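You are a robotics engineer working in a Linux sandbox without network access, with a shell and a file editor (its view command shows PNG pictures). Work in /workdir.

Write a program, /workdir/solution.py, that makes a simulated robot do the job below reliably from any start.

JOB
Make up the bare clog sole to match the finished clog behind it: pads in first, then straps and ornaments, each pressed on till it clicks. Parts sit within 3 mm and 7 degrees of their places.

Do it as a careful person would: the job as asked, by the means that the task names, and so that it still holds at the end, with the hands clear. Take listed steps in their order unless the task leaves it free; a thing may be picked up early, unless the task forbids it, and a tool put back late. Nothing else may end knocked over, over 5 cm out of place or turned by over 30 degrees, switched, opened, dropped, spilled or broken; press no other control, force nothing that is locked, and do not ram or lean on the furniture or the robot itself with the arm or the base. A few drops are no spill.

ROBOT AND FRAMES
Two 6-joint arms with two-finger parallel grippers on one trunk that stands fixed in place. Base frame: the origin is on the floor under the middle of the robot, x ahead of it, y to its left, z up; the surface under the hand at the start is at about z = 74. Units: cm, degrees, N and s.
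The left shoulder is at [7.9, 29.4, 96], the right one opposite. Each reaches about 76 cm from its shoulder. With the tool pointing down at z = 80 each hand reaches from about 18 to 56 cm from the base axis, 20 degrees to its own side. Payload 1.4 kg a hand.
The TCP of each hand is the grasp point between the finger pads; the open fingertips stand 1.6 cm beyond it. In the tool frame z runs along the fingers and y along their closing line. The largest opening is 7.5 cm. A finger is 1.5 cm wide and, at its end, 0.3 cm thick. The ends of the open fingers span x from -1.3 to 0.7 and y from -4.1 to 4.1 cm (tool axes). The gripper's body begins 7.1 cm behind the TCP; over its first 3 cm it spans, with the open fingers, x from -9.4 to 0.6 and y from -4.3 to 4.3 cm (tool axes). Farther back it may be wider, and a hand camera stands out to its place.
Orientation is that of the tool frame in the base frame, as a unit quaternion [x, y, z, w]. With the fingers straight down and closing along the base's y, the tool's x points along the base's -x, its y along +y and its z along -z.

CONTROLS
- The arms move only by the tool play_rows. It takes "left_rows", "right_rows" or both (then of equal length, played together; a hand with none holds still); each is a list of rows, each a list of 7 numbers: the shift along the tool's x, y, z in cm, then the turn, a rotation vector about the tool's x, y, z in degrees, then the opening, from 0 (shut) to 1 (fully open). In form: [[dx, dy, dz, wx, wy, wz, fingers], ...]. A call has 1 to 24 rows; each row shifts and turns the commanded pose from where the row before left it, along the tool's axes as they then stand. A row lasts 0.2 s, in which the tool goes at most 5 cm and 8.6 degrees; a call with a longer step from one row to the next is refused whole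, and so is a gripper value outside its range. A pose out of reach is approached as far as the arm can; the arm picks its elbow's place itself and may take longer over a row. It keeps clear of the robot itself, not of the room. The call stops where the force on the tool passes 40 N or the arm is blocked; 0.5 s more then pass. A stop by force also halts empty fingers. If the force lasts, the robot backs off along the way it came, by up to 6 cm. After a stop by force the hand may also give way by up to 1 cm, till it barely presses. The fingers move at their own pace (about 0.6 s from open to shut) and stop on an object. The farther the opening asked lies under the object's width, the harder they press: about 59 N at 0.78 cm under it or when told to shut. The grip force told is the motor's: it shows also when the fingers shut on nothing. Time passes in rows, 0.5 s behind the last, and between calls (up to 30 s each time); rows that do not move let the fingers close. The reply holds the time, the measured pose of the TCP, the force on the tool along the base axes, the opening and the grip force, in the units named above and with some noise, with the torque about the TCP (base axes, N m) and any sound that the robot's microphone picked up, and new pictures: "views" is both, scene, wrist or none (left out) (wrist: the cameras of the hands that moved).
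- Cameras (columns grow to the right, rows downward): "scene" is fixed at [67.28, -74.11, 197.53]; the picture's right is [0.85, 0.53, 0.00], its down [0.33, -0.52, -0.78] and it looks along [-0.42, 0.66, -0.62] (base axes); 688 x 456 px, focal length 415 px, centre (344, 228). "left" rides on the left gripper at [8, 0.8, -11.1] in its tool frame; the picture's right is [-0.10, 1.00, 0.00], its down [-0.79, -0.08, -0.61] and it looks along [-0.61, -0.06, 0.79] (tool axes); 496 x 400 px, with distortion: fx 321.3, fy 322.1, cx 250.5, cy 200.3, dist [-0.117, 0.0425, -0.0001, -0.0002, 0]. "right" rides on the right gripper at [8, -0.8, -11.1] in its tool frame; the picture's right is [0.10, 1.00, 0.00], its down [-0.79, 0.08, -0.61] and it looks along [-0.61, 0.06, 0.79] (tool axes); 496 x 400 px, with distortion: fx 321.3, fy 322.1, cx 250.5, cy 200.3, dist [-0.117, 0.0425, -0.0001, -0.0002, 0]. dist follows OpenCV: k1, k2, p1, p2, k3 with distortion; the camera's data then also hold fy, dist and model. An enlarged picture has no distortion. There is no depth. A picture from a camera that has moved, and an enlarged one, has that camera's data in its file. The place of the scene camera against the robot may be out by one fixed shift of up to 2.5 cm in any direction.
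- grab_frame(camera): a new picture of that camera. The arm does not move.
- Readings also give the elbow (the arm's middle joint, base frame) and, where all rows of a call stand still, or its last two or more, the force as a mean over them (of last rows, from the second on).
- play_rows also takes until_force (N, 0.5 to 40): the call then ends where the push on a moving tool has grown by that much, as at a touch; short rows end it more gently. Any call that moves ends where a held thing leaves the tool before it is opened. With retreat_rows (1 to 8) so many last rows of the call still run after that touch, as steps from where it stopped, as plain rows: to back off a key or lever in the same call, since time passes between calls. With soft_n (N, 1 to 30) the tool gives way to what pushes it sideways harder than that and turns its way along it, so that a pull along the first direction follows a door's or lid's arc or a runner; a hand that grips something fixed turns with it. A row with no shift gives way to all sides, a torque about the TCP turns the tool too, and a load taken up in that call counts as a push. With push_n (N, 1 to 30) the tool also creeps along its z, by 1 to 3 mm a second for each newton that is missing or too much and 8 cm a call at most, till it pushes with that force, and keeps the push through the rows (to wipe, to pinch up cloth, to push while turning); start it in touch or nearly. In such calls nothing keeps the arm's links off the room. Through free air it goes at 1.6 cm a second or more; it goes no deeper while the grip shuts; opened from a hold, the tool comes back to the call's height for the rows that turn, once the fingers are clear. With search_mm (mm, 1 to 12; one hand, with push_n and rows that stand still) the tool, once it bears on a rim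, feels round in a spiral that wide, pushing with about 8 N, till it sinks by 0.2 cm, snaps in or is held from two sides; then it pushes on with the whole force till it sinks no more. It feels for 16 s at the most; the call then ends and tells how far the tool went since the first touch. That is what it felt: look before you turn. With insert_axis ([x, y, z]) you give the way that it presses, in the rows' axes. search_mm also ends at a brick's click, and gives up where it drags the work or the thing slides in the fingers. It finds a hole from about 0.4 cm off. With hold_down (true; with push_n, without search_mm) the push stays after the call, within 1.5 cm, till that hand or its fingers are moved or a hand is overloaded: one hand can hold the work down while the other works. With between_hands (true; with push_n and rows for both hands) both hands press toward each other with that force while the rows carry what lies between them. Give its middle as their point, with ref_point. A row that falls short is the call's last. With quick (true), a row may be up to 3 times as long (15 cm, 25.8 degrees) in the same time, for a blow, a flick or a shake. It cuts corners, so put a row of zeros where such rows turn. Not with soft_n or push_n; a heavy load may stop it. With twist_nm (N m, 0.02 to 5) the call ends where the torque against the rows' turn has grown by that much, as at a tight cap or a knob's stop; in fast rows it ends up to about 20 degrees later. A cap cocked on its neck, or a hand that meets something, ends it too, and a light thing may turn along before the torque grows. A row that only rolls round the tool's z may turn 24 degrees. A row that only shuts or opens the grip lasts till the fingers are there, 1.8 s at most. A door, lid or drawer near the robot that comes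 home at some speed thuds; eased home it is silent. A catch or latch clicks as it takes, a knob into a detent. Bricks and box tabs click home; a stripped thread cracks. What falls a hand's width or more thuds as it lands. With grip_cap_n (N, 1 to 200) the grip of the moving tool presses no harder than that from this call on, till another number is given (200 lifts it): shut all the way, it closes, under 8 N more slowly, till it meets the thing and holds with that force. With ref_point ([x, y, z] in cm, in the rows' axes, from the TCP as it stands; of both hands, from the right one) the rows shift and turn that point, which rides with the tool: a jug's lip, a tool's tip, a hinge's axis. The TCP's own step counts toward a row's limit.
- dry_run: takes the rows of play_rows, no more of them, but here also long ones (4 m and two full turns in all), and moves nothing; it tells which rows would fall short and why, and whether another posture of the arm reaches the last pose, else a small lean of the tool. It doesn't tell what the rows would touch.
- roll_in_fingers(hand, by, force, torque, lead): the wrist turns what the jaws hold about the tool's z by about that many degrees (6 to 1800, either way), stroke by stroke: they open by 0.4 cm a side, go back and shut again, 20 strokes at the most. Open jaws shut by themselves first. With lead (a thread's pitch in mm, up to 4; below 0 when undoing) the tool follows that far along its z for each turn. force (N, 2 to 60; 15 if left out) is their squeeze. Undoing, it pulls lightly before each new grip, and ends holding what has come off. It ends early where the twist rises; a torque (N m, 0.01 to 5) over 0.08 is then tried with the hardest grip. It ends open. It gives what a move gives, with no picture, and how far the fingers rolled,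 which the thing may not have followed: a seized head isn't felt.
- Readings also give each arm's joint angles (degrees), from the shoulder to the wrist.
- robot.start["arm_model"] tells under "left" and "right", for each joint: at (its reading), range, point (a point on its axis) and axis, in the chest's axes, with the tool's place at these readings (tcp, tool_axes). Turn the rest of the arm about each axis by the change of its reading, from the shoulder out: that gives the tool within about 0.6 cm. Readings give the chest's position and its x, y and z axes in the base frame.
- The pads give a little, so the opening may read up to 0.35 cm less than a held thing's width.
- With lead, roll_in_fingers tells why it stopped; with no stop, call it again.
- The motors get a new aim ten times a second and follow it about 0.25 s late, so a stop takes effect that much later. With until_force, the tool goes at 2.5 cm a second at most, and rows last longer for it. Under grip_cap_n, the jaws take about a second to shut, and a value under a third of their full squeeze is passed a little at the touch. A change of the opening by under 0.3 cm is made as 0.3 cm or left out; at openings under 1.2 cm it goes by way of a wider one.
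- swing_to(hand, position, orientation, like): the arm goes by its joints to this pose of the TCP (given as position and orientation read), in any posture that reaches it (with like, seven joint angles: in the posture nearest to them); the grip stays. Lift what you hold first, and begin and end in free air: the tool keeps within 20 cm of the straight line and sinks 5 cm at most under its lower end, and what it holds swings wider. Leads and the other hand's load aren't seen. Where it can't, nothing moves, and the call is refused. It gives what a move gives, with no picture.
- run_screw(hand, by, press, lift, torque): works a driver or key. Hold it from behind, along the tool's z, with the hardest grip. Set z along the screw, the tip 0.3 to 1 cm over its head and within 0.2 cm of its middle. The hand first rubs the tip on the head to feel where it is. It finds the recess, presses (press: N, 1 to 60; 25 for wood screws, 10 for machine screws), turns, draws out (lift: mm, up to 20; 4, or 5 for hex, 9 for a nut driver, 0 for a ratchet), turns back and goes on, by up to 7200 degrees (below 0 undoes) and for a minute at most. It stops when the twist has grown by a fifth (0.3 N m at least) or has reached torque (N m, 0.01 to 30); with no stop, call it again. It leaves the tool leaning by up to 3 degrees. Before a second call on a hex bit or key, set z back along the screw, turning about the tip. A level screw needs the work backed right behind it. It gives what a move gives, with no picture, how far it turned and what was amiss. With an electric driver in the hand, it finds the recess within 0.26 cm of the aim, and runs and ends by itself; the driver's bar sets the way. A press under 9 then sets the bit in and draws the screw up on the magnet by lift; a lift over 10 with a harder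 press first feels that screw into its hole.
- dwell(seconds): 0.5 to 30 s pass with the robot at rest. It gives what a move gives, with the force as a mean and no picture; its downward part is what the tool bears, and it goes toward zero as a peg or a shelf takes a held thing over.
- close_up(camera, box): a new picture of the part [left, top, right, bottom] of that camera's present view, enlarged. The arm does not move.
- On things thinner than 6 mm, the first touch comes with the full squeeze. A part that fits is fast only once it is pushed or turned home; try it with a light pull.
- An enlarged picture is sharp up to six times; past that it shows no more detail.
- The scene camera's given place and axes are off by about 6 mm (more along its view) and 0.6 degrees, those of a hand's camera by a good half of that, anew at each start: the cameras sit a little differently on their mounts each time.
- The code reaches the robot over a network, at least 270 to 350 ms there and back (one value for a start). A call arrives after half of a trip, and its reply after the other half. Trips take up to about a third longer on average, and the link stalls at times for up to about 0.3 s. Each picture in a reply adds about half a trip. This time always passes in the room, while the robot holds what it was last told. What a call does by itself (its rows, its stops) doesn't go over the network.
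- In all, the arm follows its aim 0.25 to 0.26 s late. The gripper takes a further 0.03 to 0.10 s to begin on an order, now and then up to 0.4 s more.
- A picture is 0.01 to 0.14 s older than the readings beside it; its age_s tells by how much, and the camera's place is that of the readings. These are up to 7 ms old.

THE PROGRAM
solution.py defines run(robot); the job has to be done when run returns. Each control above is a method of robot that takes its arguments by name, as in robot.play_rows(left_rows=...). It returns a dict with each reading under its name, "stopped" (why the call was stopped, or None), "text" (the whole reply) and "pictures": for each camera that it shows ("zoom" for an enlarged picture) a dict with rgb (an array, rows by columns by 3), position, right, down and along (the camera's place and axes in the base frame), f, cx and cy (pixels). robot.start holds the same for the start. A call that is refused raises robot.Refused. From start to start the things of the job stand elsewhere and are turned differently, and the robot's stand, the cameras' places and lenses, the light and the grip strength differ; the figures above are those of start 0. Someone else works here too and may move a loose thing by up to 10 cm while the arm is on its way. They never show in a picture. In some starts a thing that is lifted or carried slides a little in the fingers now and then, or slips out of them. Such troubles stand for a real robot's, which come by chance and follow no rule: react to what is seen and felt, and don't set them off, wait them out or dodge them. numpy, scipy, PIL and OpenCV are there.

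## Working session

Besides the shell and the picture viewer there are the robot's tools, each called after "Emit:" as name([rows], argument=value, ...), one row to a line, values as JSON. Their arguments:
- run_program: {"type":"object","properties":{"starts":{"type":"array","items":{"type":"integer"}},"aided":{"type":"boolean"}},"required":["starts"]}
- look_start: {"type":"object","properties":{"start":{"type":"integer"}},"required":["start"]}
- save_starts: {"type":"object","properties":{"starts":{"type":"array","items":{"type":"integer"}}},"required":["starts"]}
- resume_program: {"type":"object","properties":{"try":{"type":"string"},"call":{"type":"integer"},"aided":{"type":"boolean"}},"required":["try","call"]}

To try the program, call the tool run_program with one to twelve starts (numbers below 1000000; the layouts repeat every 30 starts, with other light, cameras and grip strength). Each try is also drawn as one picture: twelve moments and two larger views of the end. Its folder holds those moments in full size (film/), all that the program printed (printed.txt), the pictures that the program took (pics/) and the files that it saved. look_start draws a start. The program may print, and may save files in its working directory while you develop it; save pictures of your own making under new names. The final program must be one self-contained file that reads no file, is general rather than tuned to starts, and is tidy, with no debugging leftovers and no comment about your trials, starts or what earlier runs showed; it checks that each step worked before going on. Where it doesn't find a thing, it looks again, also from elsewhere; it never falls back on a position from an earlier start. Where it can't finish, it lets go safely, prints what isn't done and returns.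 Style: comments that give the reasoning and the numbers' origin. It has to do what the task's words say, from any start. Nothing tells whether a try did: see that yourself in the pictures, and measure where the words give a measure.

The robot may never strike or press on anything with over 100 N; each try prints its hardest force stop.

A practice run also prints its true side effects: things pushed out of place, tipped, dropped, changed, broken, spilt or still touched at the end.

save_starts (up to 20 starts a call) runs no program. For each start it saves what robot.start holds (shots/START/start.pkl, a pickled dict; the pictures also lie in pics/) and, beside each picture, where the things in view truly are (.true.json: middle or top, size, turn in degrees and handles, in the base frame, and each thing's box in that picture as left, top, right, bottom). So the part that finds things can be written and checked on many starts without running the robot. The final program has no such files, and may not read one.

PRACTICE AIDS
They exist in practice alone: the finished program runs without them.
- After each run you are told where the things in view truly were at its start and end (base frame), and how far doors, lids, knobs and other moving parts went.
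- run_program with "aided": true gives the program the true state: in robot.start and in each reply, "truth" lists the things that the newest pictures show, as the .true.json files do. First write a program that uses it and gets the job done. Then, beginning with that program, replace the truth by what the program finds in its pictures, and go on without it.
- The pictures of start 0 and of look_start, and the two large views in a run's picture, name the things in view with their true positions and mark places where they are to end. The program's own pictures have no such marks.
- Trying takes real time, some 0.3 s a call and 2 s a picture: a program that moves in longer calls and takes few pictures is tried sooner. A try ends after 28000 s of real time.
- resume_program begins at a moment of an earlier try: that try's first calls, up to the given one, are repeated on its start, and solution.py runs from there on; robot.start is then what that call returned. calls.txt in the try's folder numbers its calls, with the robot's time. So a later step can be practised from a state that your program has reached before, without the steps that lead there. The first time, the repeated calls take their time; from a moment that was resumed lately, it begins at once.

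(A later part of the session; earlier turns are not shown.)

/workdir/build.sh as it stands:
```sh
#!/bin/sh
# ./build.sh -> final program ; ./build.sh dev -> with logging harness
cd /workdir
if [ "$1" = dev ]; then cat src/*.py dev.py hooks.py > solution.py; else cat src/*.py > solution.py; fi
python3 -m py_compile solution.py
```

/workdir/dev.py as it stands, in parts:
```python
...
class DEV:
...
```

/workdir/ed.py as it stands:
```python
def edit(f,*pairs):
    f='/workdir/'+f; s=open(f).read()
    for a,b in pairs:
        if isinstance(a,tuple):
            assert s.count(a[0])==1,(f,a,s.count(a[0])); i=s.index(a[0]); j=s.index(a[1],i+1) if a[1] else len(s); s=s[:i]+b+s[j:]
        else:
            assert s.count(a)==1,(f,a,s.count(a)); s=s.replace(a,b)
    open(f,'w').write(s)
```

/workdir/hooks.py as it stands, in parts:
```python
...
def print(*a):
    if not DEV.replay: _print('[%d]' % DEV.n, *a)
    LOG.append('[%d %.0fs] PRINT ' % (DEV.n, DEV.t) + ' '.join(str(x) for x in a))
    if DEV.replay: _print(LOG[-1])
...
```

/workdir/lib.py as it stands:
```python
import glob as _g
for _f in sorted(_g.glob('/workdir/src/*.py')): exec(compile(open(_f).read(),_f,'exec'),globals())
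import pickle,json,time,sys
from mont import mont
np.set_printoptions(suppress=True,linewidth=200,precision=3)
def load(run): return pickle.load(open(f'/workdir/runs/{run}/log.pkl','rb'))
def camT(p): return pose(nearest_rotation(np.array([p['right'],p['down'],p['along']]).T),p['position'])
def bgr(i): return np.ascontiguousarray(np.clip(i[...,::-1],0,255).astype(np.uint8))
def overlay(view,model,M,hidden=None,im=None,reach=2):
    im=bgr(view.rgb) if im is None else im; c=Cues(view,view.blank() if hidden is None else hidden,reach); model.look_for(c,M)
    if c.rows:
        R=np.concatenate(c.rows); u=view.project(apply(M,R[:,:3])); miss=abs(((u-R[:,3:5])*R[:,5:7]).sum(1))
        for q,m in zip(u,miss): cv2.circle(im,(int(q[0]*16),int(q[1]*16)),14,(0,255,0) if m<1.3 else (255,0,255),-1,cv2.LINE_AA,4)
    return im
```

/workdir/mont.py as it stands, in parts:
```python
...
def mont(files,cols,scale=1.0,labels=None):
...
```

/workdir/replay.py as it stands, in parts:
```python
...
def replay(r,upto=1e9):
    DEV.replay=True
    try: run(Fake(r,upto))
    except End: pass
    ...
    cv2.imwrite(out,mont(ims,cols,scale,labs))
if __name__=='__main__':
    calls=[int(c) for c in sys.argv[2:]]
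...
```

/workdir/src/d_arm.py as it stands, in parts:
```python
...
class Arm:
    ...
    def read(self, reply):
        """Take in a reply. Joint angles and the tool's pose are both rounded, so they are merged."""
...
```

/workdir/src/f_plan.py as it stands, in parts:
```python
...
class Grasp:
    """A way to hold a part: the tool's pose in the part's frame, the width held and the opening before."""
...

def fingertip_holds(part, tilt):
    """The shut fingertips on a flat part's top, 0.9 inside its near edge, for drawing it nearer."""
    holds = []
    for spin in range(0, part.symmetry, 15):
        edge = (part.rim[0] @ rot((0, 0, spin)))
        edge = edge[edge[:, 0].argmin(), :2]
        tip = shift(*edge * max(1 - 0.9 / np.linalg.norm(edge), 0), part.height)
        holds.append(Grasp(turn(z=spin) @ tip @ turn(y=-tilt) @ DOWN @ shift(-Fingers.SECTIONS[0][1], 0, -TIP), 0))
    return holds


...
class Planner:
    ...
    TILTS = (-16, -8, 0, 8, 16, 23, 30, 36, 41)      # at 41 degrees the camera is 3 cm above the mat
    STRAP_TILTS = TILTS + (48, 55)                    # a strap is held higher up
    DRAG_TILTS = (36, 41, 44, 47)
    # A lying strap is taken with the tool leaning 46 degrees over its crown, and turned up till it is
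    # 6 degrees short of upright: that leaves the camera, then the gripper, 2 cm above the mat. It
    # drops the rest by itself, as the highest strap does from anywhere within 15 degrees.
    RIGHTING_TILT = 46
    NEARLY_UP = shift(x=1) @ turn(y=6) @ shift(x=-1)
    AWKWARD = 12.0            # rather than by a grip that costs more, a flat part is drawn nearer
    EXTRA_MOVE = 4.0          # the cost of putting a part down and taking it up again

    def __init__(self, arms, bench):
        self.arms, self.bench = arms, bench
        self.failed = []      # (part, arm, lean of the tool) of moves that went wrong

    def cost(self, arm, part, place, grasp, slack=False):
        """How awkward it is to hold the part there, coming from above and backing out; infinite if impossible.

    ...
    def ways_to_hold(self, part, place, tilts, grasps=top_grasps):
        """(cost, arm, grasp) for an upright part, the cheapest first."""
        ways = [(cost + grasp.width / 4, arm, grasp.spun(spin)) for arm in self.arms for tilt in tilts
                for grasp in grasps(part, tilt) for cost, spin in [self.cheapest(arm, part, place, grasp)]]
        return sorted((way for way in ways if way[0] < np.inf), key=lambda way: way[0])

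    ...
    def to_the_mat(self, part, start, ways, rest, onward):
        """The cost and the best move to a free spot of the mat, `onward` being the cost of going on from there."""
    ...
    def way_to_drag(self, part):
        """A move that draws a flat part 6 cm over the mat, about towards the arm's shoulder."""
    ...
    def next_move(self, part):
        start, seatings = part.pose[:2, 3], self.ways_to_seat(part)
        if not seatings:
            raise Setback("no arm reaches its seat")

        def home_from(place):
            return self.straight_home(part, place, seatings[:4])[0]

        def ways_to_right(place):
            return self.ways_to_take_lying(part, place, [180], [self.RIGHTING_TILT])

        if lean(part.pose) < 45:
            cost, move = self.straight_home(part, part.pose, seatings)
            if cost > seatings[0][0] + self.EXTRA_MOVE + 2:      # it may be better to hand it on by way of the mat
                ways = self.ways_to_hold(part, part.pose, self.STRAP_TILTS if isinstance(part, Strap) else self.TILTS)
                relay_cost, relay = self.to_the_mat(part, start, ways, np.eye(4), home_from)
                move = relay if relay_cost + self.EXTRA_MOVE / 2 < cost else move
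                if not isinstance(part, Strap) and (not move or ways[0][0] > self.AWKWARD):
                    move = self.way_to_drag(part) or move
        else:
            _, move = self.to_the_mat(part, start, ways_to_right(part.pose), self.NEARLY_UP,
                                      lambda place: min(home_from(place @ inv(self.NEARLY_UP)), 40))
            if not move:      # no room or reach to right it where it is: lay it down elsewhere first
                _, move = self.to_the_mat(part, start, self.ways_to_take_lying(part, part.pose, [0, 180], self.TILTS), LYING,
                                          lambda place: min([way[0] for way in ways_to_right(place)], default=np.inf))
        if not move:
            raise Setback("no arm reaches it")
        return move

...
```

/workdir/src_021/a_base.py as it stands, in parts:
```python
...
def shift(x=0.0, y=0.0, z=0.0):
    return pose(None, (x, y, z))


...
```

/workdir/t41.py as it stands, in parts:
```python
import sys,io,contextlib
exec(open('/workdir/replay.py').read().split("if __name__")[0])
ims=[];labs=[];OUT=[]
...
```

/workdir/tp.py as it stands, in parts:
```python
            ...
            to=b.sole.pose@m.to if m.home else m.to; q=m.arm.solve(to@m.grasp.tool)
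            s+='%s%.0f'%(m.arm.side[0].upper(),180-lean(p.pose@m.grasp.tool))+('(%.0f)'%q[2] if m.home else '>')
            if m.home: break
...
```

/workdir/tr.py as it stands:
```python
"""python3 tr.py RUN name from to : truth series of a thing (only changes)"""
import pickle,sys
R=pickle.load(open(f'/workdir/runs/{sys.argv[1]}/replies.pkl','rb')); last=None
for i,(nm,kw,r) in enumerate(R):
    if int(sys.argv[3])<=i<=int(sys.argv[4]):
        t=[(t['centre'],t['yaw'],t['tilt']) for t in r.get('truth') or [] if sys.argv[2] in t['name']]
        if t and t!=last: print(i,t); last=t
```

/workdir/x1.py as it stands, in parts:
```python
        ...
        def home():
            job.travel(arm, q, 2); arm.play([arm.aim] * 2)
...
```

```bash
cd /workdir; cat > /tmp/e2.py <<'E'
from ed import edit
edit('src/f_plan.py',
 ("def fingertip_holds(", '''def short_grasps(strap, tilt):
    """Grips across a strap short of its crown, which reach that much farther. They won't do for pressing it home."""
    return [Grasp(shift(0, -short, -0.1 * short ** 2) @ grasp.tool, grasp.width)
            for grasp in top_grasps(strap, tilt) for short in (0.8, 1.6)]


def fingertip_holds('''),
 (("                ways = self.ways_to_hold(part, part.pose, self.STRAP_TILTS", "        else:\n            _, move = self.to_the_mat(part, start, ways_to_right"), '''                strap = isinstance(part, Strap)
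                ways = self.ways_to_hold(part, part.pose, self.STRAP_TILTS if strap else self.TILTS)
                awkward = not ways or ways[0][0] > self.AWKWARD
                if awkward and strap:
                    ways = self.ways_to_hold(part, part.pose, self.STRAP_TILTS, short_grasps) or ways
                relay_cost, relay = self.to_the_mat(part, start, ways, np.eye(4), home_from)
                move = relay if relay_cost + self.EXTRA_MOVE / 2 < cost else move
                if awkward and not strap:
                    move = self.way_to_drag(part) or move
'''),
 ("    AWKWARD = 12.0            # rather than by a grip that costs more, a flat part is drawn nearer\n", "    AWKWARD = 13.0            # the cost of a grip at about 64 cm from the shoulder\n"),
)
E
python3 /tmp/e2.py && ./build.sh dev && sed -i "s/s+='%s%.0f'%(m.arm.side\[0\].upper()/s+='%s%.0f'%(('' if m.grasp.width else 'drag')+m.arm.side[0].upper()/" tp.py && python3 tp.py 0 8 13 19 21 22 24 25
```

```text
0 sole [46. 14.] -10 lo:R0>L0(58) ro:R36>L0(98) ye:L16(43) re:L0(58) bl:L0(74) br:L0(57) br:L16(57) fl:L8(56) 8s
8 sole [47. 16.] -90 lo:L23(87) ro:L36(127) ye:L16(81) re:L46>L0(60) bl:L0>R46>L0(66) br:L0(62) br:L0(57) fl:L0(67) 11s
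13 sole [59.  8.] -94 lo:R41(44) ro:R36>L23(55) ye:L16>L36(45) re:L48>L36(58) bl:L30(53) br:L30(53) br:R36(57) fl:L36(46) 10s
19 sole [54.  8.] -86 lo:dragR47>R41(70) ro:R8>L8(55) ye:L30(51) re:L23(50) bl:L16(45) br:L23(64) br:L30(55) fl:L23(49) 9s
21 sole [59. 18.] -107 lo:L41(93) ro:dragR41>L41(89) ye:L36(84) re:L30(75) bl:L23(59) br:L23(56) br:L23(57) fl:L16(51) 7s
22 sole [48. 16.] -86 lo:L16(83) ro:R36>L0(89) ye:L16(74) re:L23(92) bl:L46>L0(63) br:L30(107) br:L0(60) fl:R8>L0(60) 10s
24 sole [55.  6.] -96 lo:R30(48) ro:R30>L16(54) ye:L41>L30(45) re:L30(58) bl:L23(51) br:L23(50) br:R23(51) fl:R30(51) 9s
25 sole [54. 15.] -84 lo:L30(78) ro:dragR47>L36(108) ye:L23(54) re:L8>R46>L23(66) bl:L16(61) br:R0>L0(53) br:L23(53) ? 15s
```

Emit:
run_program(starts=[19,25,21,13], aided=true)

```text
start 19: the program ran to its end; ended at 400 s after 286 calls; force stops 1, the hardest at 40 N; side effects: none; picture: runs/024_start19/film.png
truly, at the start (base frame, cm): bare clog sole middle [53.9, 8.4, 75.7], turned -86.0 degrees; round clog pad middle [51.4, -9.2, 74.4], turned -116.0 degrees; long clog pad middle [65.2, 3.1, 74.4], turned -80.0 degrees; yellow clog strap middle [61.7, 26.2, 76.2], turned -94.0 degrees; brass ornament middle [42.1, 3.2, 74.4], turned -84.0 degrees; red clog strap middle [61.4, 39.3, 76.8], turned -81.0 degrees; flower ornament middle [41.6, -7.5, 74.4], turned -78.0 degrees; blue clog strap middle [42.9, 21.1, 77.4], turned -125.0 degrees; brass ornament middle [45.2, -12.1, 74.4], turned -122.0 degrees; red tape gun middle [55.7, 54.2, 76.9], turned 5.0 degrees; knob rose middle [54.3, -42.0, 74.4], turned -90.0 degrees; small brown carton right bottom flap middle [44.1, 74.5, 74.4], turned to -0.0 degrees (shut 90.0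, open 0.0); small brown carton back bottom flap middle [43.7, 78.0, 75.1], turned to 0.0 degrees (shut 90.0, open 0.0)
truly, at the end (base frame, cm): bare clog sole middle [53.9, 8.4, 75.7], turned -86.0 degrees; round clog pad middle [51.4, -9.2, 74.4], turned -116.0 degrees; long clog pad middle [63.6, 1.4, 74.4], turned -45.0 degrees; yellow clog strap middle [61.7, 26.2, 76.2], turned -94.0 degrees; red clog strap middle [61.4, 39.3, 76.8], turned -81.0 degrees; flower ornament middle [41.6, -7.5, 74.4], turned -78.0 degrees; blue clog strap middle [42.9, 21.1, 77.4], turned -125.0 degrees; brass ornament middle [45.2, -12.1, 74.4], turned -122.0 degrees; keyhole shield middle [53.8, -48.0, 74.4], turned -90.0 degrees; latch follower middle [54.3, -54.2, 75.1], turned -90.0 degrees; latch bolt middle [60.4, -49.3, 74.9], turned -90.0 degrees; red tape gun middle [55.7, 54.2, 76.9], turned 5.0 degrees
truly, parts that move: small brown carton right bottom flap turns from 90 (shut) to 0 (open) degrees: -0 at the start, -0 to -0 on the way, -0 at the end; small brown carton back bottom flap turns from 90 (shut) to 0 (open) degrees: 0 at the start, 0 to 0 on the way, 0 at the end
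[285] The long pad: no arm reaches it.
[285] The long pad: no arm reaches it.
[285] The long pad: no arm reaches it.
[285] The long pad: no arm reaches it.
[285] The long pad: no arm reaches it.
[285] The long pad: no arm reaches it.
[285] Stopped: the long pad could not be seated.
[286] Not done: long pad, round pad, yellow strap, red strap, blue strap, brass ornament, brass ornament, flower ornament.
[286] cpu 27

start 25: the program ran to its end; ended at 826 s after 701 calls; force stops 0; side effects: none; picture: runs/024_start25/film.png
truly, at the start (base frame, cm): bare clog sole middle [54.0, 14.7, 75.7], turned -84.0 degrees; round clog pad middle [65.7, 4.4, 74.4], turned -115.0 degrees; long clog pad middle [52.5, -3.9, 74.4], turned -103.0 degrees; yellow clog strap middle [57.1, 31.2, 76.2], turned -77.0 degrees; brass ornament middle [42.9, 15.0, 74.4], turned -93.0 degrees; red clog strap middle [58.7, 43.2, 75.0], turned -38.0 degrees; blue clog strap middle [44.8, 32.7, 77.4], turned -118.0 degrees; brass ornament middle [50.2, -12.2, 74.4], turned -62.0 degrees; latch follower middle [54.3, -49.2, 75.1], turned -90.0 degrees; keyhole shield middle [53.8, -43.0, 74.4], turned -90.0 degrees; knob rose middle [54.3, -37.0, 74.4], turned -90.0 degrees; latch bolt middle [60.4, -44.3, 74.9], turned -90.0 degrees; red tape gun middle [55.7, 59.2, 76.9], turned 5.0 degrees; small brown carton right bottom flap middle [44.1, 79.5, 74.4], turned to -0.0 degrees (shut 90.0, open 0.0); dead bolt middle [66.3, -45.8, 75.2], turned -90.0 degrees
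truly, at the end (base frame, cm): bare clog sole middle [53.9, 14.5, 75.7], turned -84.0 degrees; round clog pad middle [52.9, 22.4, 77.2], turned -82.0 degrees; long clog pad middle [54.5, 9.4, 77.2], turned -84.0 degrees; yellow clog strap middle [55.1, 6.0, 78.6], turned -84.0 degrees; brass ornament middle [53.9, 13.5, 83.1], turned 79.0 degrees; red clog strap middle [54.5, 9.8, 79.2], turned 96.0 degrees; flower ornament middle [54.5, 9.8, 81.9], turned -144.0 degrees; blue clog strap middle [53.9, 13.5, 79.8], turned -83.0 degrees; brass ornament middle [55.1, 6.0, 80.8], turned -52.0 degrees; keyhole shield middle [53.8, -43.0, 74.4], turned -90.0 degrees; latch follower middle [54.3, -49.2, 75.1], turned -90.0 degrees; knob rose middle [54.3, -37.0, 74.4], turned -90.0 degrees; red tape gun middle [55.7, 59.2, 76.9], turned 5.0 degrees; latch bolt middle [60.4, -44.3, 74.9], turned -90.0 degrees
truly, parts that move: small brown carton right bottom flap turns from 90 (shut) to 0 (open) degrees: -0 at the start, -0 to -0 on the way, -0 at the end; small brown carton back wall turns from 90 (shut) to 0 (open) degrees: 178 at the start, 178 to 178 on the way, 178 at the end; small brown carton back top flap turns from 90 (shut) to 0 (open) degrees: 0 at the start, 0 to 0 on the way, 0 at the end; small brown carton back bottom flap turns from 90 (shut) to 0 (open) degrees: 0 at the start, 0 to 0 on the way, 0 at the end; small brown carton right top flap turns from 90 (shut) to 0 (open) degrees: -0 at the start, -0 to -0 on the way, -0 at the end
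[347] The red strap: it was not where it had been seen.
[459] The blue strap: the sole was not where it had been seen.
[701] The clog is made up.
[701] cpu 28

start 21: the program ran to its end; ended at 1044 s after 737 calls; force stops 0; side effects: none; picture: runs/024_start21/film.png
truly, at the start (base frame, cm): bare clog sole middle [59.3, 18.1, 75.7], turned -107.0 degrees; round clog pad middle [64.6, -2.9, 74.4], turned -121.0 degrees; long clog pad middle [52.6, -9.5, 74.4], turned -90.0 degrees; yellow clog strap middle [68.0, 36.1, 76.2], turned -79.0 degrees; brass ornament middle [47.7, 8.1, 74.4], turned -52.0 degrees; red clog strap middle [63.1, 43.9, 76.8], turned -87.0 degrees; flower ornament middle [39.4, -4.6, 74.4], turned -92.0 degrees; blue clog strap middle [50.3, 40.7, 77.4], turned -100.0 degrees; brass ornament middle [47.0, -10.5, 74.4], turned -68.0 degrees; knob rose middle [54.3, -37.0, 74.4], turned -90.0 degrees
truly, at the end (base frame, cm): bare clog sole middle [59.3, 18.1, 75.7], turned -107.0 degrees; round clog pad middle [64.6, -2.9, 74.4], turned -121.0 degrees; long clog pad middle [57.8, 13.1, 77.2], turned -107.0 degrees; yellow clog strap middle [68.0, 36.1, 76.2], turned -79.0 degrees; brass ornament middle [47.7, 8.1, 74.4], turned -52.0 degrees; red clog strap middle [63.1, 43.9, 76.8], turned -87.0 degrees; flower ornament middle [39.4, -4.6, 74.4], turned -92.0 degrees; blue clog strap middle [50.3, 40.7, 77.4], turned -100.0 degrees; brass ornament middle [47.0, -10.5, 74.4], turned -68.0 degrees; knob rose middle [54.3, -37.0, 74.4], turned -90.0 degrees; latch follower middle [54.3, -49.2, 75.1], turned -90.0 degrees; latch bolt middle [60.4, -44.3, 74.9], turned -90.0 degrees; red tape gun middle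 [55.7, 59.2, 76.9], turned 5.0 degrees
truly, parts that move: small brown carton right bottom flap turns from 90 (shut) to 0 (open) degrees: -0 at the start, -0 to -0 on the way, -0 at the end; small brown carton back bottom flap turns from 90 (shut) to 0 (open) degrees: 0 at the start, 0 to 0 on the way, 0 at the end; small brown carton back wall turns from 90 (shut) to 0 (open) degrees: 178 at the start, 178 to 178 on the way, 178 at the end; small brown carton back top flap turns from 90 (shut) to 0 (open) degrees: 0 at the start, 0 to 0 on the way, 0 at the end; small brown carton right wall turns from 90 (shut) to 0 (open) degrees: 2 at the start, 2 to 2 on the way, 2 at the end; small brown carton right top flap turns from 90 (shut) to 0 (open) degrees: -0 at the start, -0 to -0 on the way, -0 at the end
[214] The long pad: it doesn't sit right.
[228] The long pad: the fingers didn't come down beside it.
[277] The long pad: it is nowhere to be seen.
[321] The long pad: it is nowhere to be seen.
[365] The long pad: it is nowhere to be seen.
[411] The long pad: it is nowhere to be seen.
[457] The long pad: it is nowhere to be seen.
[503] The long pad: it is nowhere to be seen.
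[551] The long pad: it is nowhere to be seen.
[599] The long pad: it is nowhere to be seen.
[644] The long pad: it is nowhere to be seen.
[690] The long pad: it is nowhere to be seen.
[736] The long pad: it is nowhere to be seen.
[736] Stopped: the long pad could not be seated.
[737] Not done: long pad, round pad, yellow strap, red strap, blue strap, brass ornament, brass ornament, flower ornament.
[737] cpu 30

start 13: the program ran to its end; ended at 1094 s after 704 calls; force stops 0; side effects: none; picture: runs/024_start13/film.png
truly, at the start (base frame, cm): bare clog sole middle [59.3, 7.9, 75.7], turned -94.0 degrees; round clog pad middle [65.2, -9.7, 74.4], turned -74.0 degrees; long clog pad middle [50.9, -17.4, 74.4], turned -85.0 degrees; yellow clog strap middle [57.4, 27.1, 76.2], turned -114.0 degrees; brass ornament middle [45.6, -3.2, 74.4], turned 110.0 degrees; red clog strap middle [72.0, 26.2, 76.8], turned -79.0 degrees; flower ornament middle [42.6, -13.5, 74.4], turned -58.0 degrees; blue clog strap middle [47.3, 31.8, 77.4], turned -105.0 degrees; brass ornament middle [43.6, -8.6, 74.4], turned -120.0 degrees; knob rose middle [54.3, -47.0, 74.4], turned -90.0 degrees; keyhole shield middle [53.8, -53.0, 74.4], turned -90.0 degrees; latch bolt middle [60.4, -54.3, 74.9], turned -90.0 degrees; latch follower middle [54.3, -59.2, 75.1], turned -90.0 degrees
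truly, at the end (base frame, cm): bare clog sole middle [59.1, 8.3, 75.7], turned -94.0 degrees; round clog pad middle [65.2, -9.7, 74.4], turned -74.0 degrees; long clog pad middle [58.9, 3.0, 77.3], turned -97.0 degrees; yellow clog strap middle [57.4, 27.1, 76.2], turned -114.0 degrees; brass ornament middle [45.6, -3.2, 74.4], turned 110.0 degrees; red clog strap middle [72.0, 26.2, 76.8], turned -79.0 degrees; flower ornament middle [42.6, -13.5, 74.4], turned -58.0 degrees; blue clog strap middle [47.3, 31.8, 77.4], turned -105.0 degrees; brass ornament middle [43.6, -8.6, 74.4], turned -120.0 degrees; knob rose middle [54.3, -47.0, 74.4], turned -90.0 degrees; keyhole shield middle [53.8, -53.0, 74.4], turned -90.0 degrees; red tape gun middle [55.7, 49.2, 76.9], turned 5.0 degrees; latch follower middle [54.3, -59.2, 75.1], turned -90.0 degrees; small brown carton back bottom flap middle [43.7, 73.0, 75.1], turned to 0.0 degrees (shut 90.0, open 0.0); latch bolt middle [60.4, -54.3, 74.9], turned -90.0 degrees
truly, parts that move: small brown carton back bottom flap turns from 90 (shut) to 0 (open) degrees: 0 at the start, 0 to 0 on the way, 0 at the end; small brown carton right wall turns from 90 (shut) to 0 (open) degrees: 2 at the start, 2 to 2 on the way, 2 at the end; small brown carton right bottom flap turns from 90 (shut) to 0 (open) degrees: -0 at the start, -0 to -0 on the way, -0 at the end; small brown carton back wall turns from 90 (shut) to 0 (open) degrees: 178 at the start, 178 to 178 on the way, 178 at the end; small brown carton right top flap turns from 90 (shut) to 0 (open) degrees: -0 at the start, -0 to -0 on the way, -0 at the end; small brown carton back top flap turns from 90 (shut) to 0 (open) degrees: 0 at the start, 0 to 0 on the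 way, 0 at the end; small brown carton front bottom flap turns from 90 (shut) to 0 (open) degrees: 0 at the start, 0 to 0 on the way, 0 at the end
[137] The long pad: it doesn't sit right.
[168] The long pad: the fingers didn't shut on it as they should.
[217] The long pad: it is nowhere to be seen.
[261] The long pad: it is nowhere to be seen.
[305] The long pad: it is nowhere to be seen.
[349] The long pad: it is nowhere to be seen.
[393] The long pad: it is nowhere to be seen.
[437] The long pad: it is nowhere to be seen.
[481] The long pad: it is nowhere to be seen.
[527] The long pad: it is nowhere to be seen.
[571] The long pad: it is nowhere to be seen.
[615] The long pad: it is nowhere to be seen.
[659] The long pad: it is nowhere to be seen.
[703] The long pad: it is nowhere to be seen.
[703] Stopped: the long pad could not be seated.
[704] Not done: long pad, round pad, yellow strap, red strap, blue strap, brass ornament, brass ornament, flower ornament.
[704] cpu 28
```

```bash
cd /workdir; sed -E 's/ +/ /g' runs/024_start19/log.txt | grep -v "confirm [^l]" | cut -c1-170 | sed -n '5,60p'; python3 tr.py 024_start19 "long" 0 300 | head -30
```

```text
[58 89s] PATTERN [79.93 9.04 81.07] -92.3 [('bra', 'blu', 0.0), ('bra', 'yel', 0.0), ('flo', 'red', -30.0)]
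[63 93s] confirm long pad [ 51.69 -10.99 74.01] REJECTED
[72 103s] confirm long pad [66.17 1.55 73.98] lean 1 vs truth [ 1.28 -1.72 -0.24] yaw 96.9/-80.0 tilt 0
[75 106s] MOVE long pad [66.48 1.38] lean 1 right tilt 47 width 0 to [65.18 -4.48] lean 1
[79 116s] confirm long pad [66.49 1.85 73.78] lean 2 vs truth [ 1.52 -1.02 -0.38] yaw 102.3/-80.0 tilt 0
[82 119s] confirm long pad [66.38 1.93 73.81] lean 2 vs truth [ 1.33 -1.03 -0.26] yaw 104.4/-80.0 tilt 0
[92 130s] touch_down True load 3.5 
[93 134s] let go, load 2.6 gap 0.00
[100 144s] confirm long pad [66.68 1.85 73.9 ] lean 1 vs truth [ 1.19 -1.29 -0.4 ] yaw 96.9/-84.0 tilt 0
[100 144s] MOVE long pad [66.99 2.12] lean 1 right tilt 48 width 0 to [63.36 -2.66] lean 1
[103 148s] confirm long pad [67.32 2.25 73.67] lean 2 vs truth [ 1.68 -1. -0.43] yaw 99.9/-84.0 tilt 0
[108 153s] confirm long pad [66.98 2.17 73.87] lean 2 vs truth [ 1.32 -1.1 -0.2 ] yaw 100.9/-84.0 tilt 0
[114 161s] touch_down True load 3.3 
[115 165s] let go, load 1.3 gap 0.00
[122 174s] confirm long pad [66.51 1.98 73.95] lean 1 vs truth [ 1.15 -1.12 -0.25] yaw 100.0/-80.0 tilt 0
[122 174s] MOVE long pad [66.75 2.19] lean 1 right tilt 48 width 0 to [65.5 -3.68] lean 1
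[125 179s] confirm long pad [67.08 2.11 73.73] lean 2 vs truth [ 1.67 -0.99 -0.4 ] yaw 103.0/-80.0 tilt 0
[128 182s] confirm long pad [66.68 2.1 73.86] lean 2 vs truth [ 1.24 -1.03 -0.22] yaw 104.1/-80.0 tilt 0
[148 204s] touch_down True load 4.5 
[149 208s] let go, load 2.2 gap 0.00
[156 218s] confirm long pad [65.71 1.69 73.89] lean 1 vs truth [ 1.09 -1.33 -0.29] yaw 117.9/-62.0 tilt 0
[156 218s] MOVE long pad [65.89 1.87] lean 1 right tilt 47 width 0 to [64.64 -4. ] lean 1
[159 222s] confirm long pad [66.2 1.99 73.74] lean 2 vs truth [ 1.45 -1.14 -0.28] yaw 121.2/-62.0 tilt 0
[162 225s] confirm long pad [65.93 1.94 73.86] lean 2 vs truth [ 1.25 -1.14 -0.19] yaw 122.7/-62.0 tilt 0
[171 236s] touch_down True load 3.4 
[172 240s] let go, load 0.7 gap 0.00
[179 249s] confirm long pad [65.37 1.29 73.9 ] lean 0 vs truth [ 1.04 -1.35 -0.26] yaw 123.0/-56.0 tilt 0
[179 249s] MOVE long pad [65.54 1.45] lean 0 right tilt 47 width 0 to [64.28 -4.42] lean 0
[182 254s] confirm long pad [65.74 1.58 73.78] lean 1 vs truth [ 1.3 -1.12 -0.26] yaw 126.4/-56.0 tilt 0
[185 257s] confirm long pad [65.52 1.57 73.88] lean 2 vs truth [ 1.16 -1.07 -0.19] yaw 129.6/-56.0 tilt 0
[196 270s] touch_down True load 3.9 
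[197 273s] let go, load 2.0 gap 0.00
[204 282s] confirm long pad [65.02 0.97 73.89] lean 0 vs truth [ 1.03 -1.36 -0.27] yaw 127.9/-51.0 tilt 0
[204 282s] MOVE long pad [65.23 1.14] lean 0 right tilt 47 width 0 to [63.95 -4.73] lean 0
[207 287s] confirm long pad [65.45 1.24 73.79] lean 1 vs truth [ 1.39 -1.16 -0.26] yaw 129.5/-51.0 tilt 0
[210 290s] confirm long pad [65.45 1.32 73.82] lean 2 vs truth [ 1.45 -1.06 -0.26] yaw 130.4/-51.0 tilt 0
[229 311s] touch_down True load 3.5 
[230 313s] TEXT stopped in row 9 (right hand): the force on the tool passed its limit at 40 N (the readings are from after the stop); the commanded pose is now the measur
[230 313s] let go, load 1.1 gap 0.00
[237 323s] confirm long pad [65.03 0.99 73.89] lean 0 vs truth [ 1. -1.36 -0.25] yaw 129.0/-50.0 tilt 0
[237 323s] MOVE long pad [65.2 1.14] lean 0 right tilt 47 width 0 to [63.93 -4.72] lean 0
[240 327s] confirm long pad [65.43 1.23 73.81] lean 1 vs truth [ 1.35 -1.18 -0.24] yaw 130.3/-50.0 tilt 0
[243 330s] confirm long pad [65.4 1.29 73.81] lean 1 vs truth [ 1.38 -1.11 -0.25] yaw 131.4/-50.0 tilt 0
[252 341s] touch_down True load 3.2 
[253 345s] let go, load 2.0 gap 0.00
[260 355s] confirm long pad [64.59 0.47 73.95] lean 0 vs truth [ 1.02 -1.46 -0.25] yaw 131.7/-48.0 tilt 0
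[260 355s] MOVE long pad [64.82 0.64] lean 0 right tilt 44 width 0 to [63.53 -5.22] lean 0
[263 359s] confirm long pad [65.05 0.78 73.79] lean 1 vs truth [ 1.26 -1.28 -0.2 ] yaw 132.9/-48.0 tilt 0
[266 362s] confirm long pad [64.94 0.85 73.84] lean 1 vs truth [ 1.29 -1.14 -0.23] yaw 134.2/-48.0 tilt 0
[277 375s] touch_down True load 3.1 
[278 378s] let go, load 2.2 gap 0.00
[285 388s] confirm long pad [64.33 -0.08 73.95] lean 0 vs truth [ 0.96 -1.31 -0.23] yaw 133.9/-45.0 tilt 0
[285 388s] PRINT The long pad: no arm reaches it.
[285 388s] PRINT The long pad: no arm reaches it.
[285 388s] PRINT The long pad: no arm reaches it.
[285 388s] PRINT The long pad: no arm reaches it.
0 [([65.2, 3.1, 74.4], -80.0, 0)]
93 [([65.8, 3.4, 74.4], -84.0, 0)]
112 [([65.8, 3.4, 74.4], -83.0, 0)]
115 [([65.6, 3.3, 74.4], -80.0, 0)]
149 [([64.8, 3.2, 74.4], -62.0, 0)]
172 [([64.5, 2.8, 74.4], -56.0, 0)]
197 [([64.2, 2.5, 74.4], -51.0, 0)]
230 [([64.2, 2.5, 74.4], -50.0, 0)]
253 [([63.8, 2.1, 74.4], -48.0, 0)]
271 [([63.8, 2.0, 74.4], -48.0, 0)]
273 [([63.9, 2.1, 74.4], -48.0, 0)]
275 [([64.1, 2.2, 74.4], -48.0, 0)]
278 [([63.6, 1.4, 74.4], -45.0, 0)]
```

```bash
cd /workdir; for r in 21 13; do sed -E 's/ +/ /g' runs/024_start$r/log.txt | grep -v "confirm [^l]" | grep -v " sole " | cut -c1-130 | awk '/MOVE/{f=1} f' | awk '/off/{n++; if(n%3) next} {print}' | head -42;  python3 tr.py 024_start$r "long" 90 240 | tail -12; done
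```

```text
[78 117s] MOVE long pad [ 53.38 -12.14] lean 1 right tilt 8 width 4.0 to [48. -4.] lean 0
[81 123s] confirm long pad [ 53.16 -11.58 73.73] lean 0 vs truth [ 0.54 -2.06 -0.27] yaw 88.0/-90.0 tilt 0
[86 127s] confirm long pad [ 53.12 -11.59 73.75] lean 0 vs truth [ 0.52 -2.08 -0.24] yaw 87.8/-90.0 tilt 0
[94 137s] touch_down True load 4.0 
[94 137s] felt z 73.82 seen 73.76
[107 150s] settle True steps 13 [-0.08 -0.04 -0. -0.12 0.19 0.08]
[111 154s] held gap 3.89 [-0.05 0.01 -0. 0.17 -0.38 0.08] score 0.97 vs truth [ 0.53 -2.03 -0.15] yaw 87.6/-90.0 tilt 1
[124 171s] touch_down True load 3.8 
[124 171s] let go, load 3.8 gap 3.89
[127 175s] MOVE long pad [48.1 -3.77] lean 0 left tilt 23 width 6.2 home
[132 186s] confirm long pad [48.57 -4.17 74.07] lean 1 vs truth [ 1.4 -2.29 0.06] yaw 30.7/-147.0 tilt 0
[135 189s] confirm long pad [48.54 -4.31 74.17] lean 0 vs truth [ 1.36 -2.42 0.17] yaw 29.9/-147.0 tilt 0
[142 197s] touch_down True load 3.8 
[142 197s] felt z 74.23 seen 74.17
[160 216s] settle True steps 18 [-0.01 0.02 0.03 -0.06 0.02 0.08]
[164 219s] held gap 6.11 [ 0.05 -0. 0.12 0.04 0.2 -0.05] score 0.78 vs truth [ 1.39 -2.37 0.2 ] yaw 29.9/-148.0 tilt 1
[168 224s] held gap 6.11 [ 0.07 -0.01 0.15 0.03 -0.77 -0.07] score 0.88 vs truth [ 2.1 -2.3 0.08] yaw 71.3/-106.0 tilt 1
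[175 230s] held gap 6.11 [ 0.07 -0. 0.16 0.04 -0.79 -0.14] score 0.88 vs truth [ 2.73 -2.62 0.19] yaw 70.8/-107.0 tilt 1
[177 233s] off [ 0.14 0.3 0.52 0.46 -0.22 -0.07] load 0.1
[184 238s] held gap 6.11 [ 0.05 0. 0.17 0.04 -0.64 -0.13] score 0.94 vs truth [ 2.89 -2.75 0.13] yaw 70.9/-107.0 tilt 0
[184 238s] off [ 0.15 0.14 0.48 -0.06 -0.18 -0.01] load 1.1
[186 241s] IN long pad steps 13
[188 243s] touch_down True load 5.0 
[188 243s] let go, load 5.0 gap 6.11
[201 260s] touch_down True load 3.5 
[209 270s] PRESS [6, 9, 13, 16, 18, 21, 24, 3] no click 
[211 272s] MEASURE long pad None score 0.24
[214 276s] MEASURE long pad None score 0.08
[214 276s] PRINT The long pad: it doesn't sit right.
[214 276s] MOVE long pad [60.67 10.36] lean 0 left tilt 30 width 6.2 home
[219 280s] confirm long pad [59.64 10.77 76.98] lean 0 vs truth [ 1.83 -2.29 0.17] yaw -109.0/-107.0 tilt 0
[222 282s] confirm long pad [59.64 10.83 76.71] lean 0 vs truth [ 1.84 -2.26 -0.09] yaw -109.3/-107.0 tilt 0
[225 287s] touch_down True load 3.3 
[225 287s] let go, load 3.3 gap 7.46
[228 291s] PRINT The long pad: the fingers didn't come down beside it.
[277 362s] PRINT The long pad: it is nowhere to be seen.
[321 428s] PRINT The long pad: it is nowhere to be seen.
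[365 494s] PRINT The long pad: it is nowhere to be seen.
[411 561s] PRINT The long pad: it is nowhere to be seen.
[457 629s] PRINT The long pad: it is nowhere to be seen.
[503 696s] PRINT The long pad: it is nowhere to be seen.
[551 767s] PRINT The long pad: it is nowhere to be seen.
170 [([59.0, 12.6, 82.7], -107.0, 3)]
171 [([57.5, 13.1, 80.6], -107.0, 0)]
173 [([58.0, 13.0, 79.1], -107.0, 1)]
176 [([57.9, 13.1, 78.4], -107.0, 0)]
177 [([57.4, 13.4, 77.9], -107.0, 1)]
178 [([57.7, 13.3, 78.1], -107.0, 0)]
179 [([57.7, 13.3, 77.9], -107.0, 0)]
180 [([57.7, 13.3, 77.8], -107.0, 0)]
185 [([57.8, 13.2, 77.8], -107.0, 0)]
186 [([57.9, 13.1, 77.7], -107.0, 0)]
187 [([57.8, 13.1, 77.7], -107.0, 0)]
205 [([57.8, 13.1, 77.2], -107.0, 0)]
[68 104s] MOVE long pad [ 50.92 -17.42] lean 0 right tilt 41 width 6.2 home
[72 113s] confirm long pad [ 50.98 -17.37 73.56] lean 0 vs truth [ 0. 0.04 -0.35] yaw 96.8/-85.0 tilt 0
[75 116s] confirm long pad [ 50.8 -17.41 73.72] lean 1 vs truth [-0.1 -0.02 -0.26] yaw 97.9/-85.0 tilt 0
[80 123s] touch_down True load 5.3 
[80 123s] felt z 73.85 seen 73.74
[87 131s] settle True steps 7 [ 0.06 -0. -0.04 -0.04 -0.08 0.05]
[91 134s] held gap 6.03 [-0.01 -0.02 -0.02 -0.12 0.47 0.23] score 0.76 vs truth [-0.06 0.05 -0.17] yaw 97.8/-85.0 tilt 1
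[95 142s] held gap 6.03 [ 0.03 -0.03 0.01 -0.13 -0.52 0.22] score 0.73 vs truth [ 0.11 0.08 -0.12] yaw 86.9/-96.0 tilt 1
[100 147s] held gap 6.03 [ 0.05 -0.02 -0.01 -0.19 -0.73 0.11] score 0.86 vs truth [0.02 0. 0.01] yaw 86.7/-96.0 tilt 1
[102 150s] off [-0.09 0. 0.5 -0.44 -0.1 -0.16] load -0.2
[107 153s] held gap 6.03 [ 0.04 -0.02 -0.02 -0.25 0.01 -0.02] score 0.64 vs truth [0.08 0.05 0.03] yaw 86.8/-96.0 tilt 1
[107 153s] off [ 0.09 0.07 0.65 0.53 -0.41 0.25] load 0.2
[110 158s] off [-0.02 -0.08 0.39 0.15 0.16 -0.13] load 0.7
[111 159s] IN long pad steps 13
[112 160s] touch_down True load 3.7 
[112 160s] let go, load 3.7 gap 6.03
[124 177s] touch_down True load 4.1 
[130 185s] TEXT stopped in row 2 (right hand): the arm was blocked (hand on something outside); the commanded pose is now the meas
[130 185s] PRESS [6, 10, 10, 14, 16, 0] no click STOPPED
[133 187s] MEASURE long pad None score 0.39
[137 193s] MEASURE long pad None score 0.53
[137 193s] PRINT The long pad: it doesn't sit right.
[137 193s] MOVE long pad [58.98 2.77] lean 0 left tilt 36 width 6.2 home
[141 203s] confirm long pad [58.88 2.76 77.1 ] lean 4 vs truth [-0.04 0.14 0.04] yaw -90.2/-97.0 tilt 5
[144 206s] confirm long pad [58.69 2.56 77.11] lean 4 vs truth [-0.15 -0.07 0.03] yaw -88.3/-97.0 tilt 5
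[148 211s] touch_down True load 4.9 
[148 211s] felt z 77.49 seen 77.03
[164 229s] settle True steps 16 [ 0.07 -0.06 0.02 0. -0.17 0.16]
[165 232s] let go, load 0.5 gap 0.00
[168 237s] PRINT The long pad: the fingers didn't shut on it as they should.
[217 313s] PRINT The long pad: it is nowhere to be seen.
[261 383s] PRINT The long pad: it is nowhere to be seen.
[305 453s] PRINT The long pad: it is nowhere to be seen.
[349 523s] PRINT The long pad: it is nowhere to be seen.
[393 594s] PRINT The long pad: it is nowhere to be seen.
[437 665s] PRINT The long pad: it is nowhere to be seen.
[481 736s] PRINT The long pad: it is nowhere to be seen.
[527 808s] PRINT The long pad: it is nowhere to be seen.
[571 878s] PRINT The long pad: it is nowhere to be seen.
[615 948s] PRINT The long pad: it is nowhere to be seen.
[659 1019s] PRINT The long pad: it is nowhere to be seen.
[703 1088s] PRINT The long pad: it is nowhere to be seen.
105 [([58.9, 2.8, 77.9], -96.0, 1)]
108 [([59.0, 2.8, 77.9], -97.0, 1)]
109 [([59.1, 2.8, 78.0], -97.0, 1)]
110 [([59.1, 2.7, 77.7], -97.0, 1)]
126 [([59.1, 2.7, 77.6], -97.0, 1)]
127 [([59.1, 2.7, 77.5], -97.0, 3)]
128 [([59.1, 2.7, 77.4], -97.0, 6)]
129 [([59.1, 2.7, 77.4], -97.0, 5)]
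131 [([59.1, 2.6, 77.4], -97.0, 5)]
165 [([59.0, 3.1, 77.4], -97.0, 5)]
167 [([59.0, 3.0, 77.3], -97.0, 2)]
168 [([58.9, 3.0, 77.3], -97.0, 2)]
```

```bash
cd /workdir; cat > t43.py <<'E'
import pickle,sys,re,glob
for run in sys.argv[1:]:
  for d in sorted(glob.glob(f'runs/{run}*')):
    R=pickle.load(open(d+'/replies.pkl','rb')); L=open(d+'/log.txt').read().split('\n')
    for i,l in enumerate(L):
        m=re.match(r'\[(\d+) .*IN (\w+) pad',l)
        if m:
            n=int(m[1]); end=[int(re.match(r'\[(\d+)',k)[1]) for k in L[i:] if 'MEASURE' in k][0]; s=[];last=None
            for j in range(n-3,end+1):
                t=[t for t in R[j][2].get('truth') or [] if m[2] in t['name']]
                if t and (t[0]['centre'][2],t[0]['tilt'])!=last:
                    last=(t[0]['centre'][2],t[0]['tilt']); side=[k for k in R[j][1] if k.endswith('_rows')]
                    s.append('%+d:%.1f/%d'%(j-n,*last)+(' F%.0f g%.1f'%(R[j][2][side[0][:-5]+'_wrist_force'][2],R[j][2][side[0][:-5]+'_grip_width']) if side else ''))
            print(d[5:],m[2],re.sub(' +',' ',L[i-1])[-52:],' | '.join(s))
E
python3 t43.py 020 021 024
```

```text
020_start0 long 2s] off [-0.12 -0.02 0.45 -0.04 0.19 -0.23] load 2.6 -3:77.8/0 | +2:77.2/0 F3 g5.6
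020_start0 round 83s] off [-0.04 -0.06 0.34 -0.06 0.12 0.29] load 3.8 -3:77.7/0 | +1:77.2/0 F3 g5.8
020_start0 round 4s] off [-0.01 -0.02 0.33 0.07 0.58 -0.26] load -0.1 -3:77.8/0 F0 g4.0 | -2:77.6/1 F-0 g4.0 | +2:77.5/1 F0 g4.0 | +3:77.4/0 F1 g4.0 | +4:77.3/0 F0 g4.0 | +5:77.2/0 F2 g4.0
020_start2 long 1s] off [ 0.03 -0.05 0.29 -0.09 -0.04 0.13] load 1.3 -3:77.7/0 F0 g3.8 | +0:77.6/0 F1 g3.8 | +1:77.5/0 F1 g3.8 | +7:77.2/0 F4 g5.6
020_start2 round 9s] off [ 0.08 -0.02 0.34 -0.23 -0.33 0.13] load 2.2 -3:77.8/0 F1 g4.8 | +0:77.6/0 F2 g4.8 | +2:77.2/0 F3 g6.7
020_start3 long 145s] off [ 0.04 -0.1 0.47 -0.12 0.17 0.04] load 0.7 -3:77.8/0 F1 g3.8 | +1:77.7/0 F1 g3.8 | +3:77.7/1 F2 g3.8 | +5:77.2/0 F2 g5.6
020_start3 round 0 282s] off [-0.06 0.01 0.31 0.3 0.12 0.16] load 1.7 -3:77.7/1 F0 g4.8 | +0:77.6/1 F2 g4.8 | +2:77.5/1 F3 g4.8 | +4:77.2/0 F5 g6.6
021_start21 long 77s] off [-0.06 0.12 0.35 -0.65 0.1 -0.01] load -0.7 -3:77.7/1 F0 g6.1 | +0:77.6/1 F-1 g6.1 | +1:77.4/1 F2 g6.1 | +21:77.2/0 F19 g0.0
021_start21 round 8 572s] off [ 0. 0.11 0.23 -0.8 0.14 -0.02] load 0.5 -3:77.6/1 F0 g4.9 | -2:77.5/1 F0 g4.9 | +3:77.4/1 F0 g4.9 | +7:77.4/2 F4 g4.8 | +8:77.2/0 F3 g6.5
021_start24 long 91s] off [ 0.1 -0.07 0.47 0.02 -0.68 -0.17] load 2.5 -3:77.8/0 | -1:77.7/0 F2 g6.0 | +0:77.7/1 F2 g6.0 | +2:77.2/0 F4 g7.5
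021_start24 round 41s] off [ 0.04 0.02 0.26 0.06 -0.02 -0.08] load 0.7 -3:77.7/0 F1 g4.8 | +0:77.5/0 F1 g4.8 | +1:77.4/0 F0 g4.8 | +7:77.2/0 F0 g6.6
021_start25 long 8s] off [ 0.05 -0.09 0.32 -0.19 -0.01 0.12] load 1.2 -3:77.8/1 | -2:77.8/0 F1 g6.0 | -1:77.7/0 F1 g6.0 | +0:77.6/0 F1 g6.0 | +2:77.4/0 F3 g6.0 | +6:77.4/1 F3 g6.0 | +7:77.2/0 F5 g7.5
024_start13 long 159s] off [-0.03 -0.07 0.34 0.19 0.2 -0.13] load 2.0 -3:77.9/1 F1 g6.0 | -2:78.0/1 F0 g6.0 | -1:77.7/1 F1 g6.0 | +15:77.6/1 F10 g0.0 | +16:77.5/3 F10 g0.0 | +17:77.4/6 F14 g0.0 | +18:77.4/5 F16 g0.0
024_start21 long s] off [ 0.01 0.48 -0.12 0.98 -0.02 -0.14] load -0.5 -3:77.8/0 | +0:77.7/0 F-0 g6.1 | +19:77.2/0 F16 g0.0
024_start25 long s] off [ 0.08 -0.02 0.33 -0.13 -0.03 -0.09] load 1.6 -3:77.9/0 F0 g6.0 | -2:77.6/0 F2 g6.0 | +14:77.3/2 F9 g0.0 | +18:77.2/1 F20 g0.0
024_start25 round 75s] off [-0.02 0.09 0.27 -0.73 0.05 -0.24] load 1.9 -3:77.8/1 | -1:77.7/1 F1 g4.8 | +0:77.5/0 F2 g4.8 | +2:77.5/1 F3 g4.8 | +5:77.2/0 F0 g6.6
```

```bash
cd /workdir; cat > t44.py <<'E'
import sys,io,contextlib
exec(open('/workdir/replay.py').read().split("if __name__")[0])
ims=[];labs=[]
for r,W in(('024_start21',(210,211,214)),('024_start13',(132,133,137))):
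    DEV.replies=[]; DEV.fits=[]
    with contextlib.redirect_stdout(io.StringIO()): replay(r,max(W))
    for n,thing,shot,f,hid in DEV.fits:
        if n in W: ims.append(overlay(shot.view,thing,f.pose,hid)); labs.append('%d %.2f'%(n,f.score))
cv2.imwrite('v/a.png',mont(ims[:6],3,1,labs[:6]))
E
python3 t44.py; cp -r src src_024
```

```text
(no output)
```

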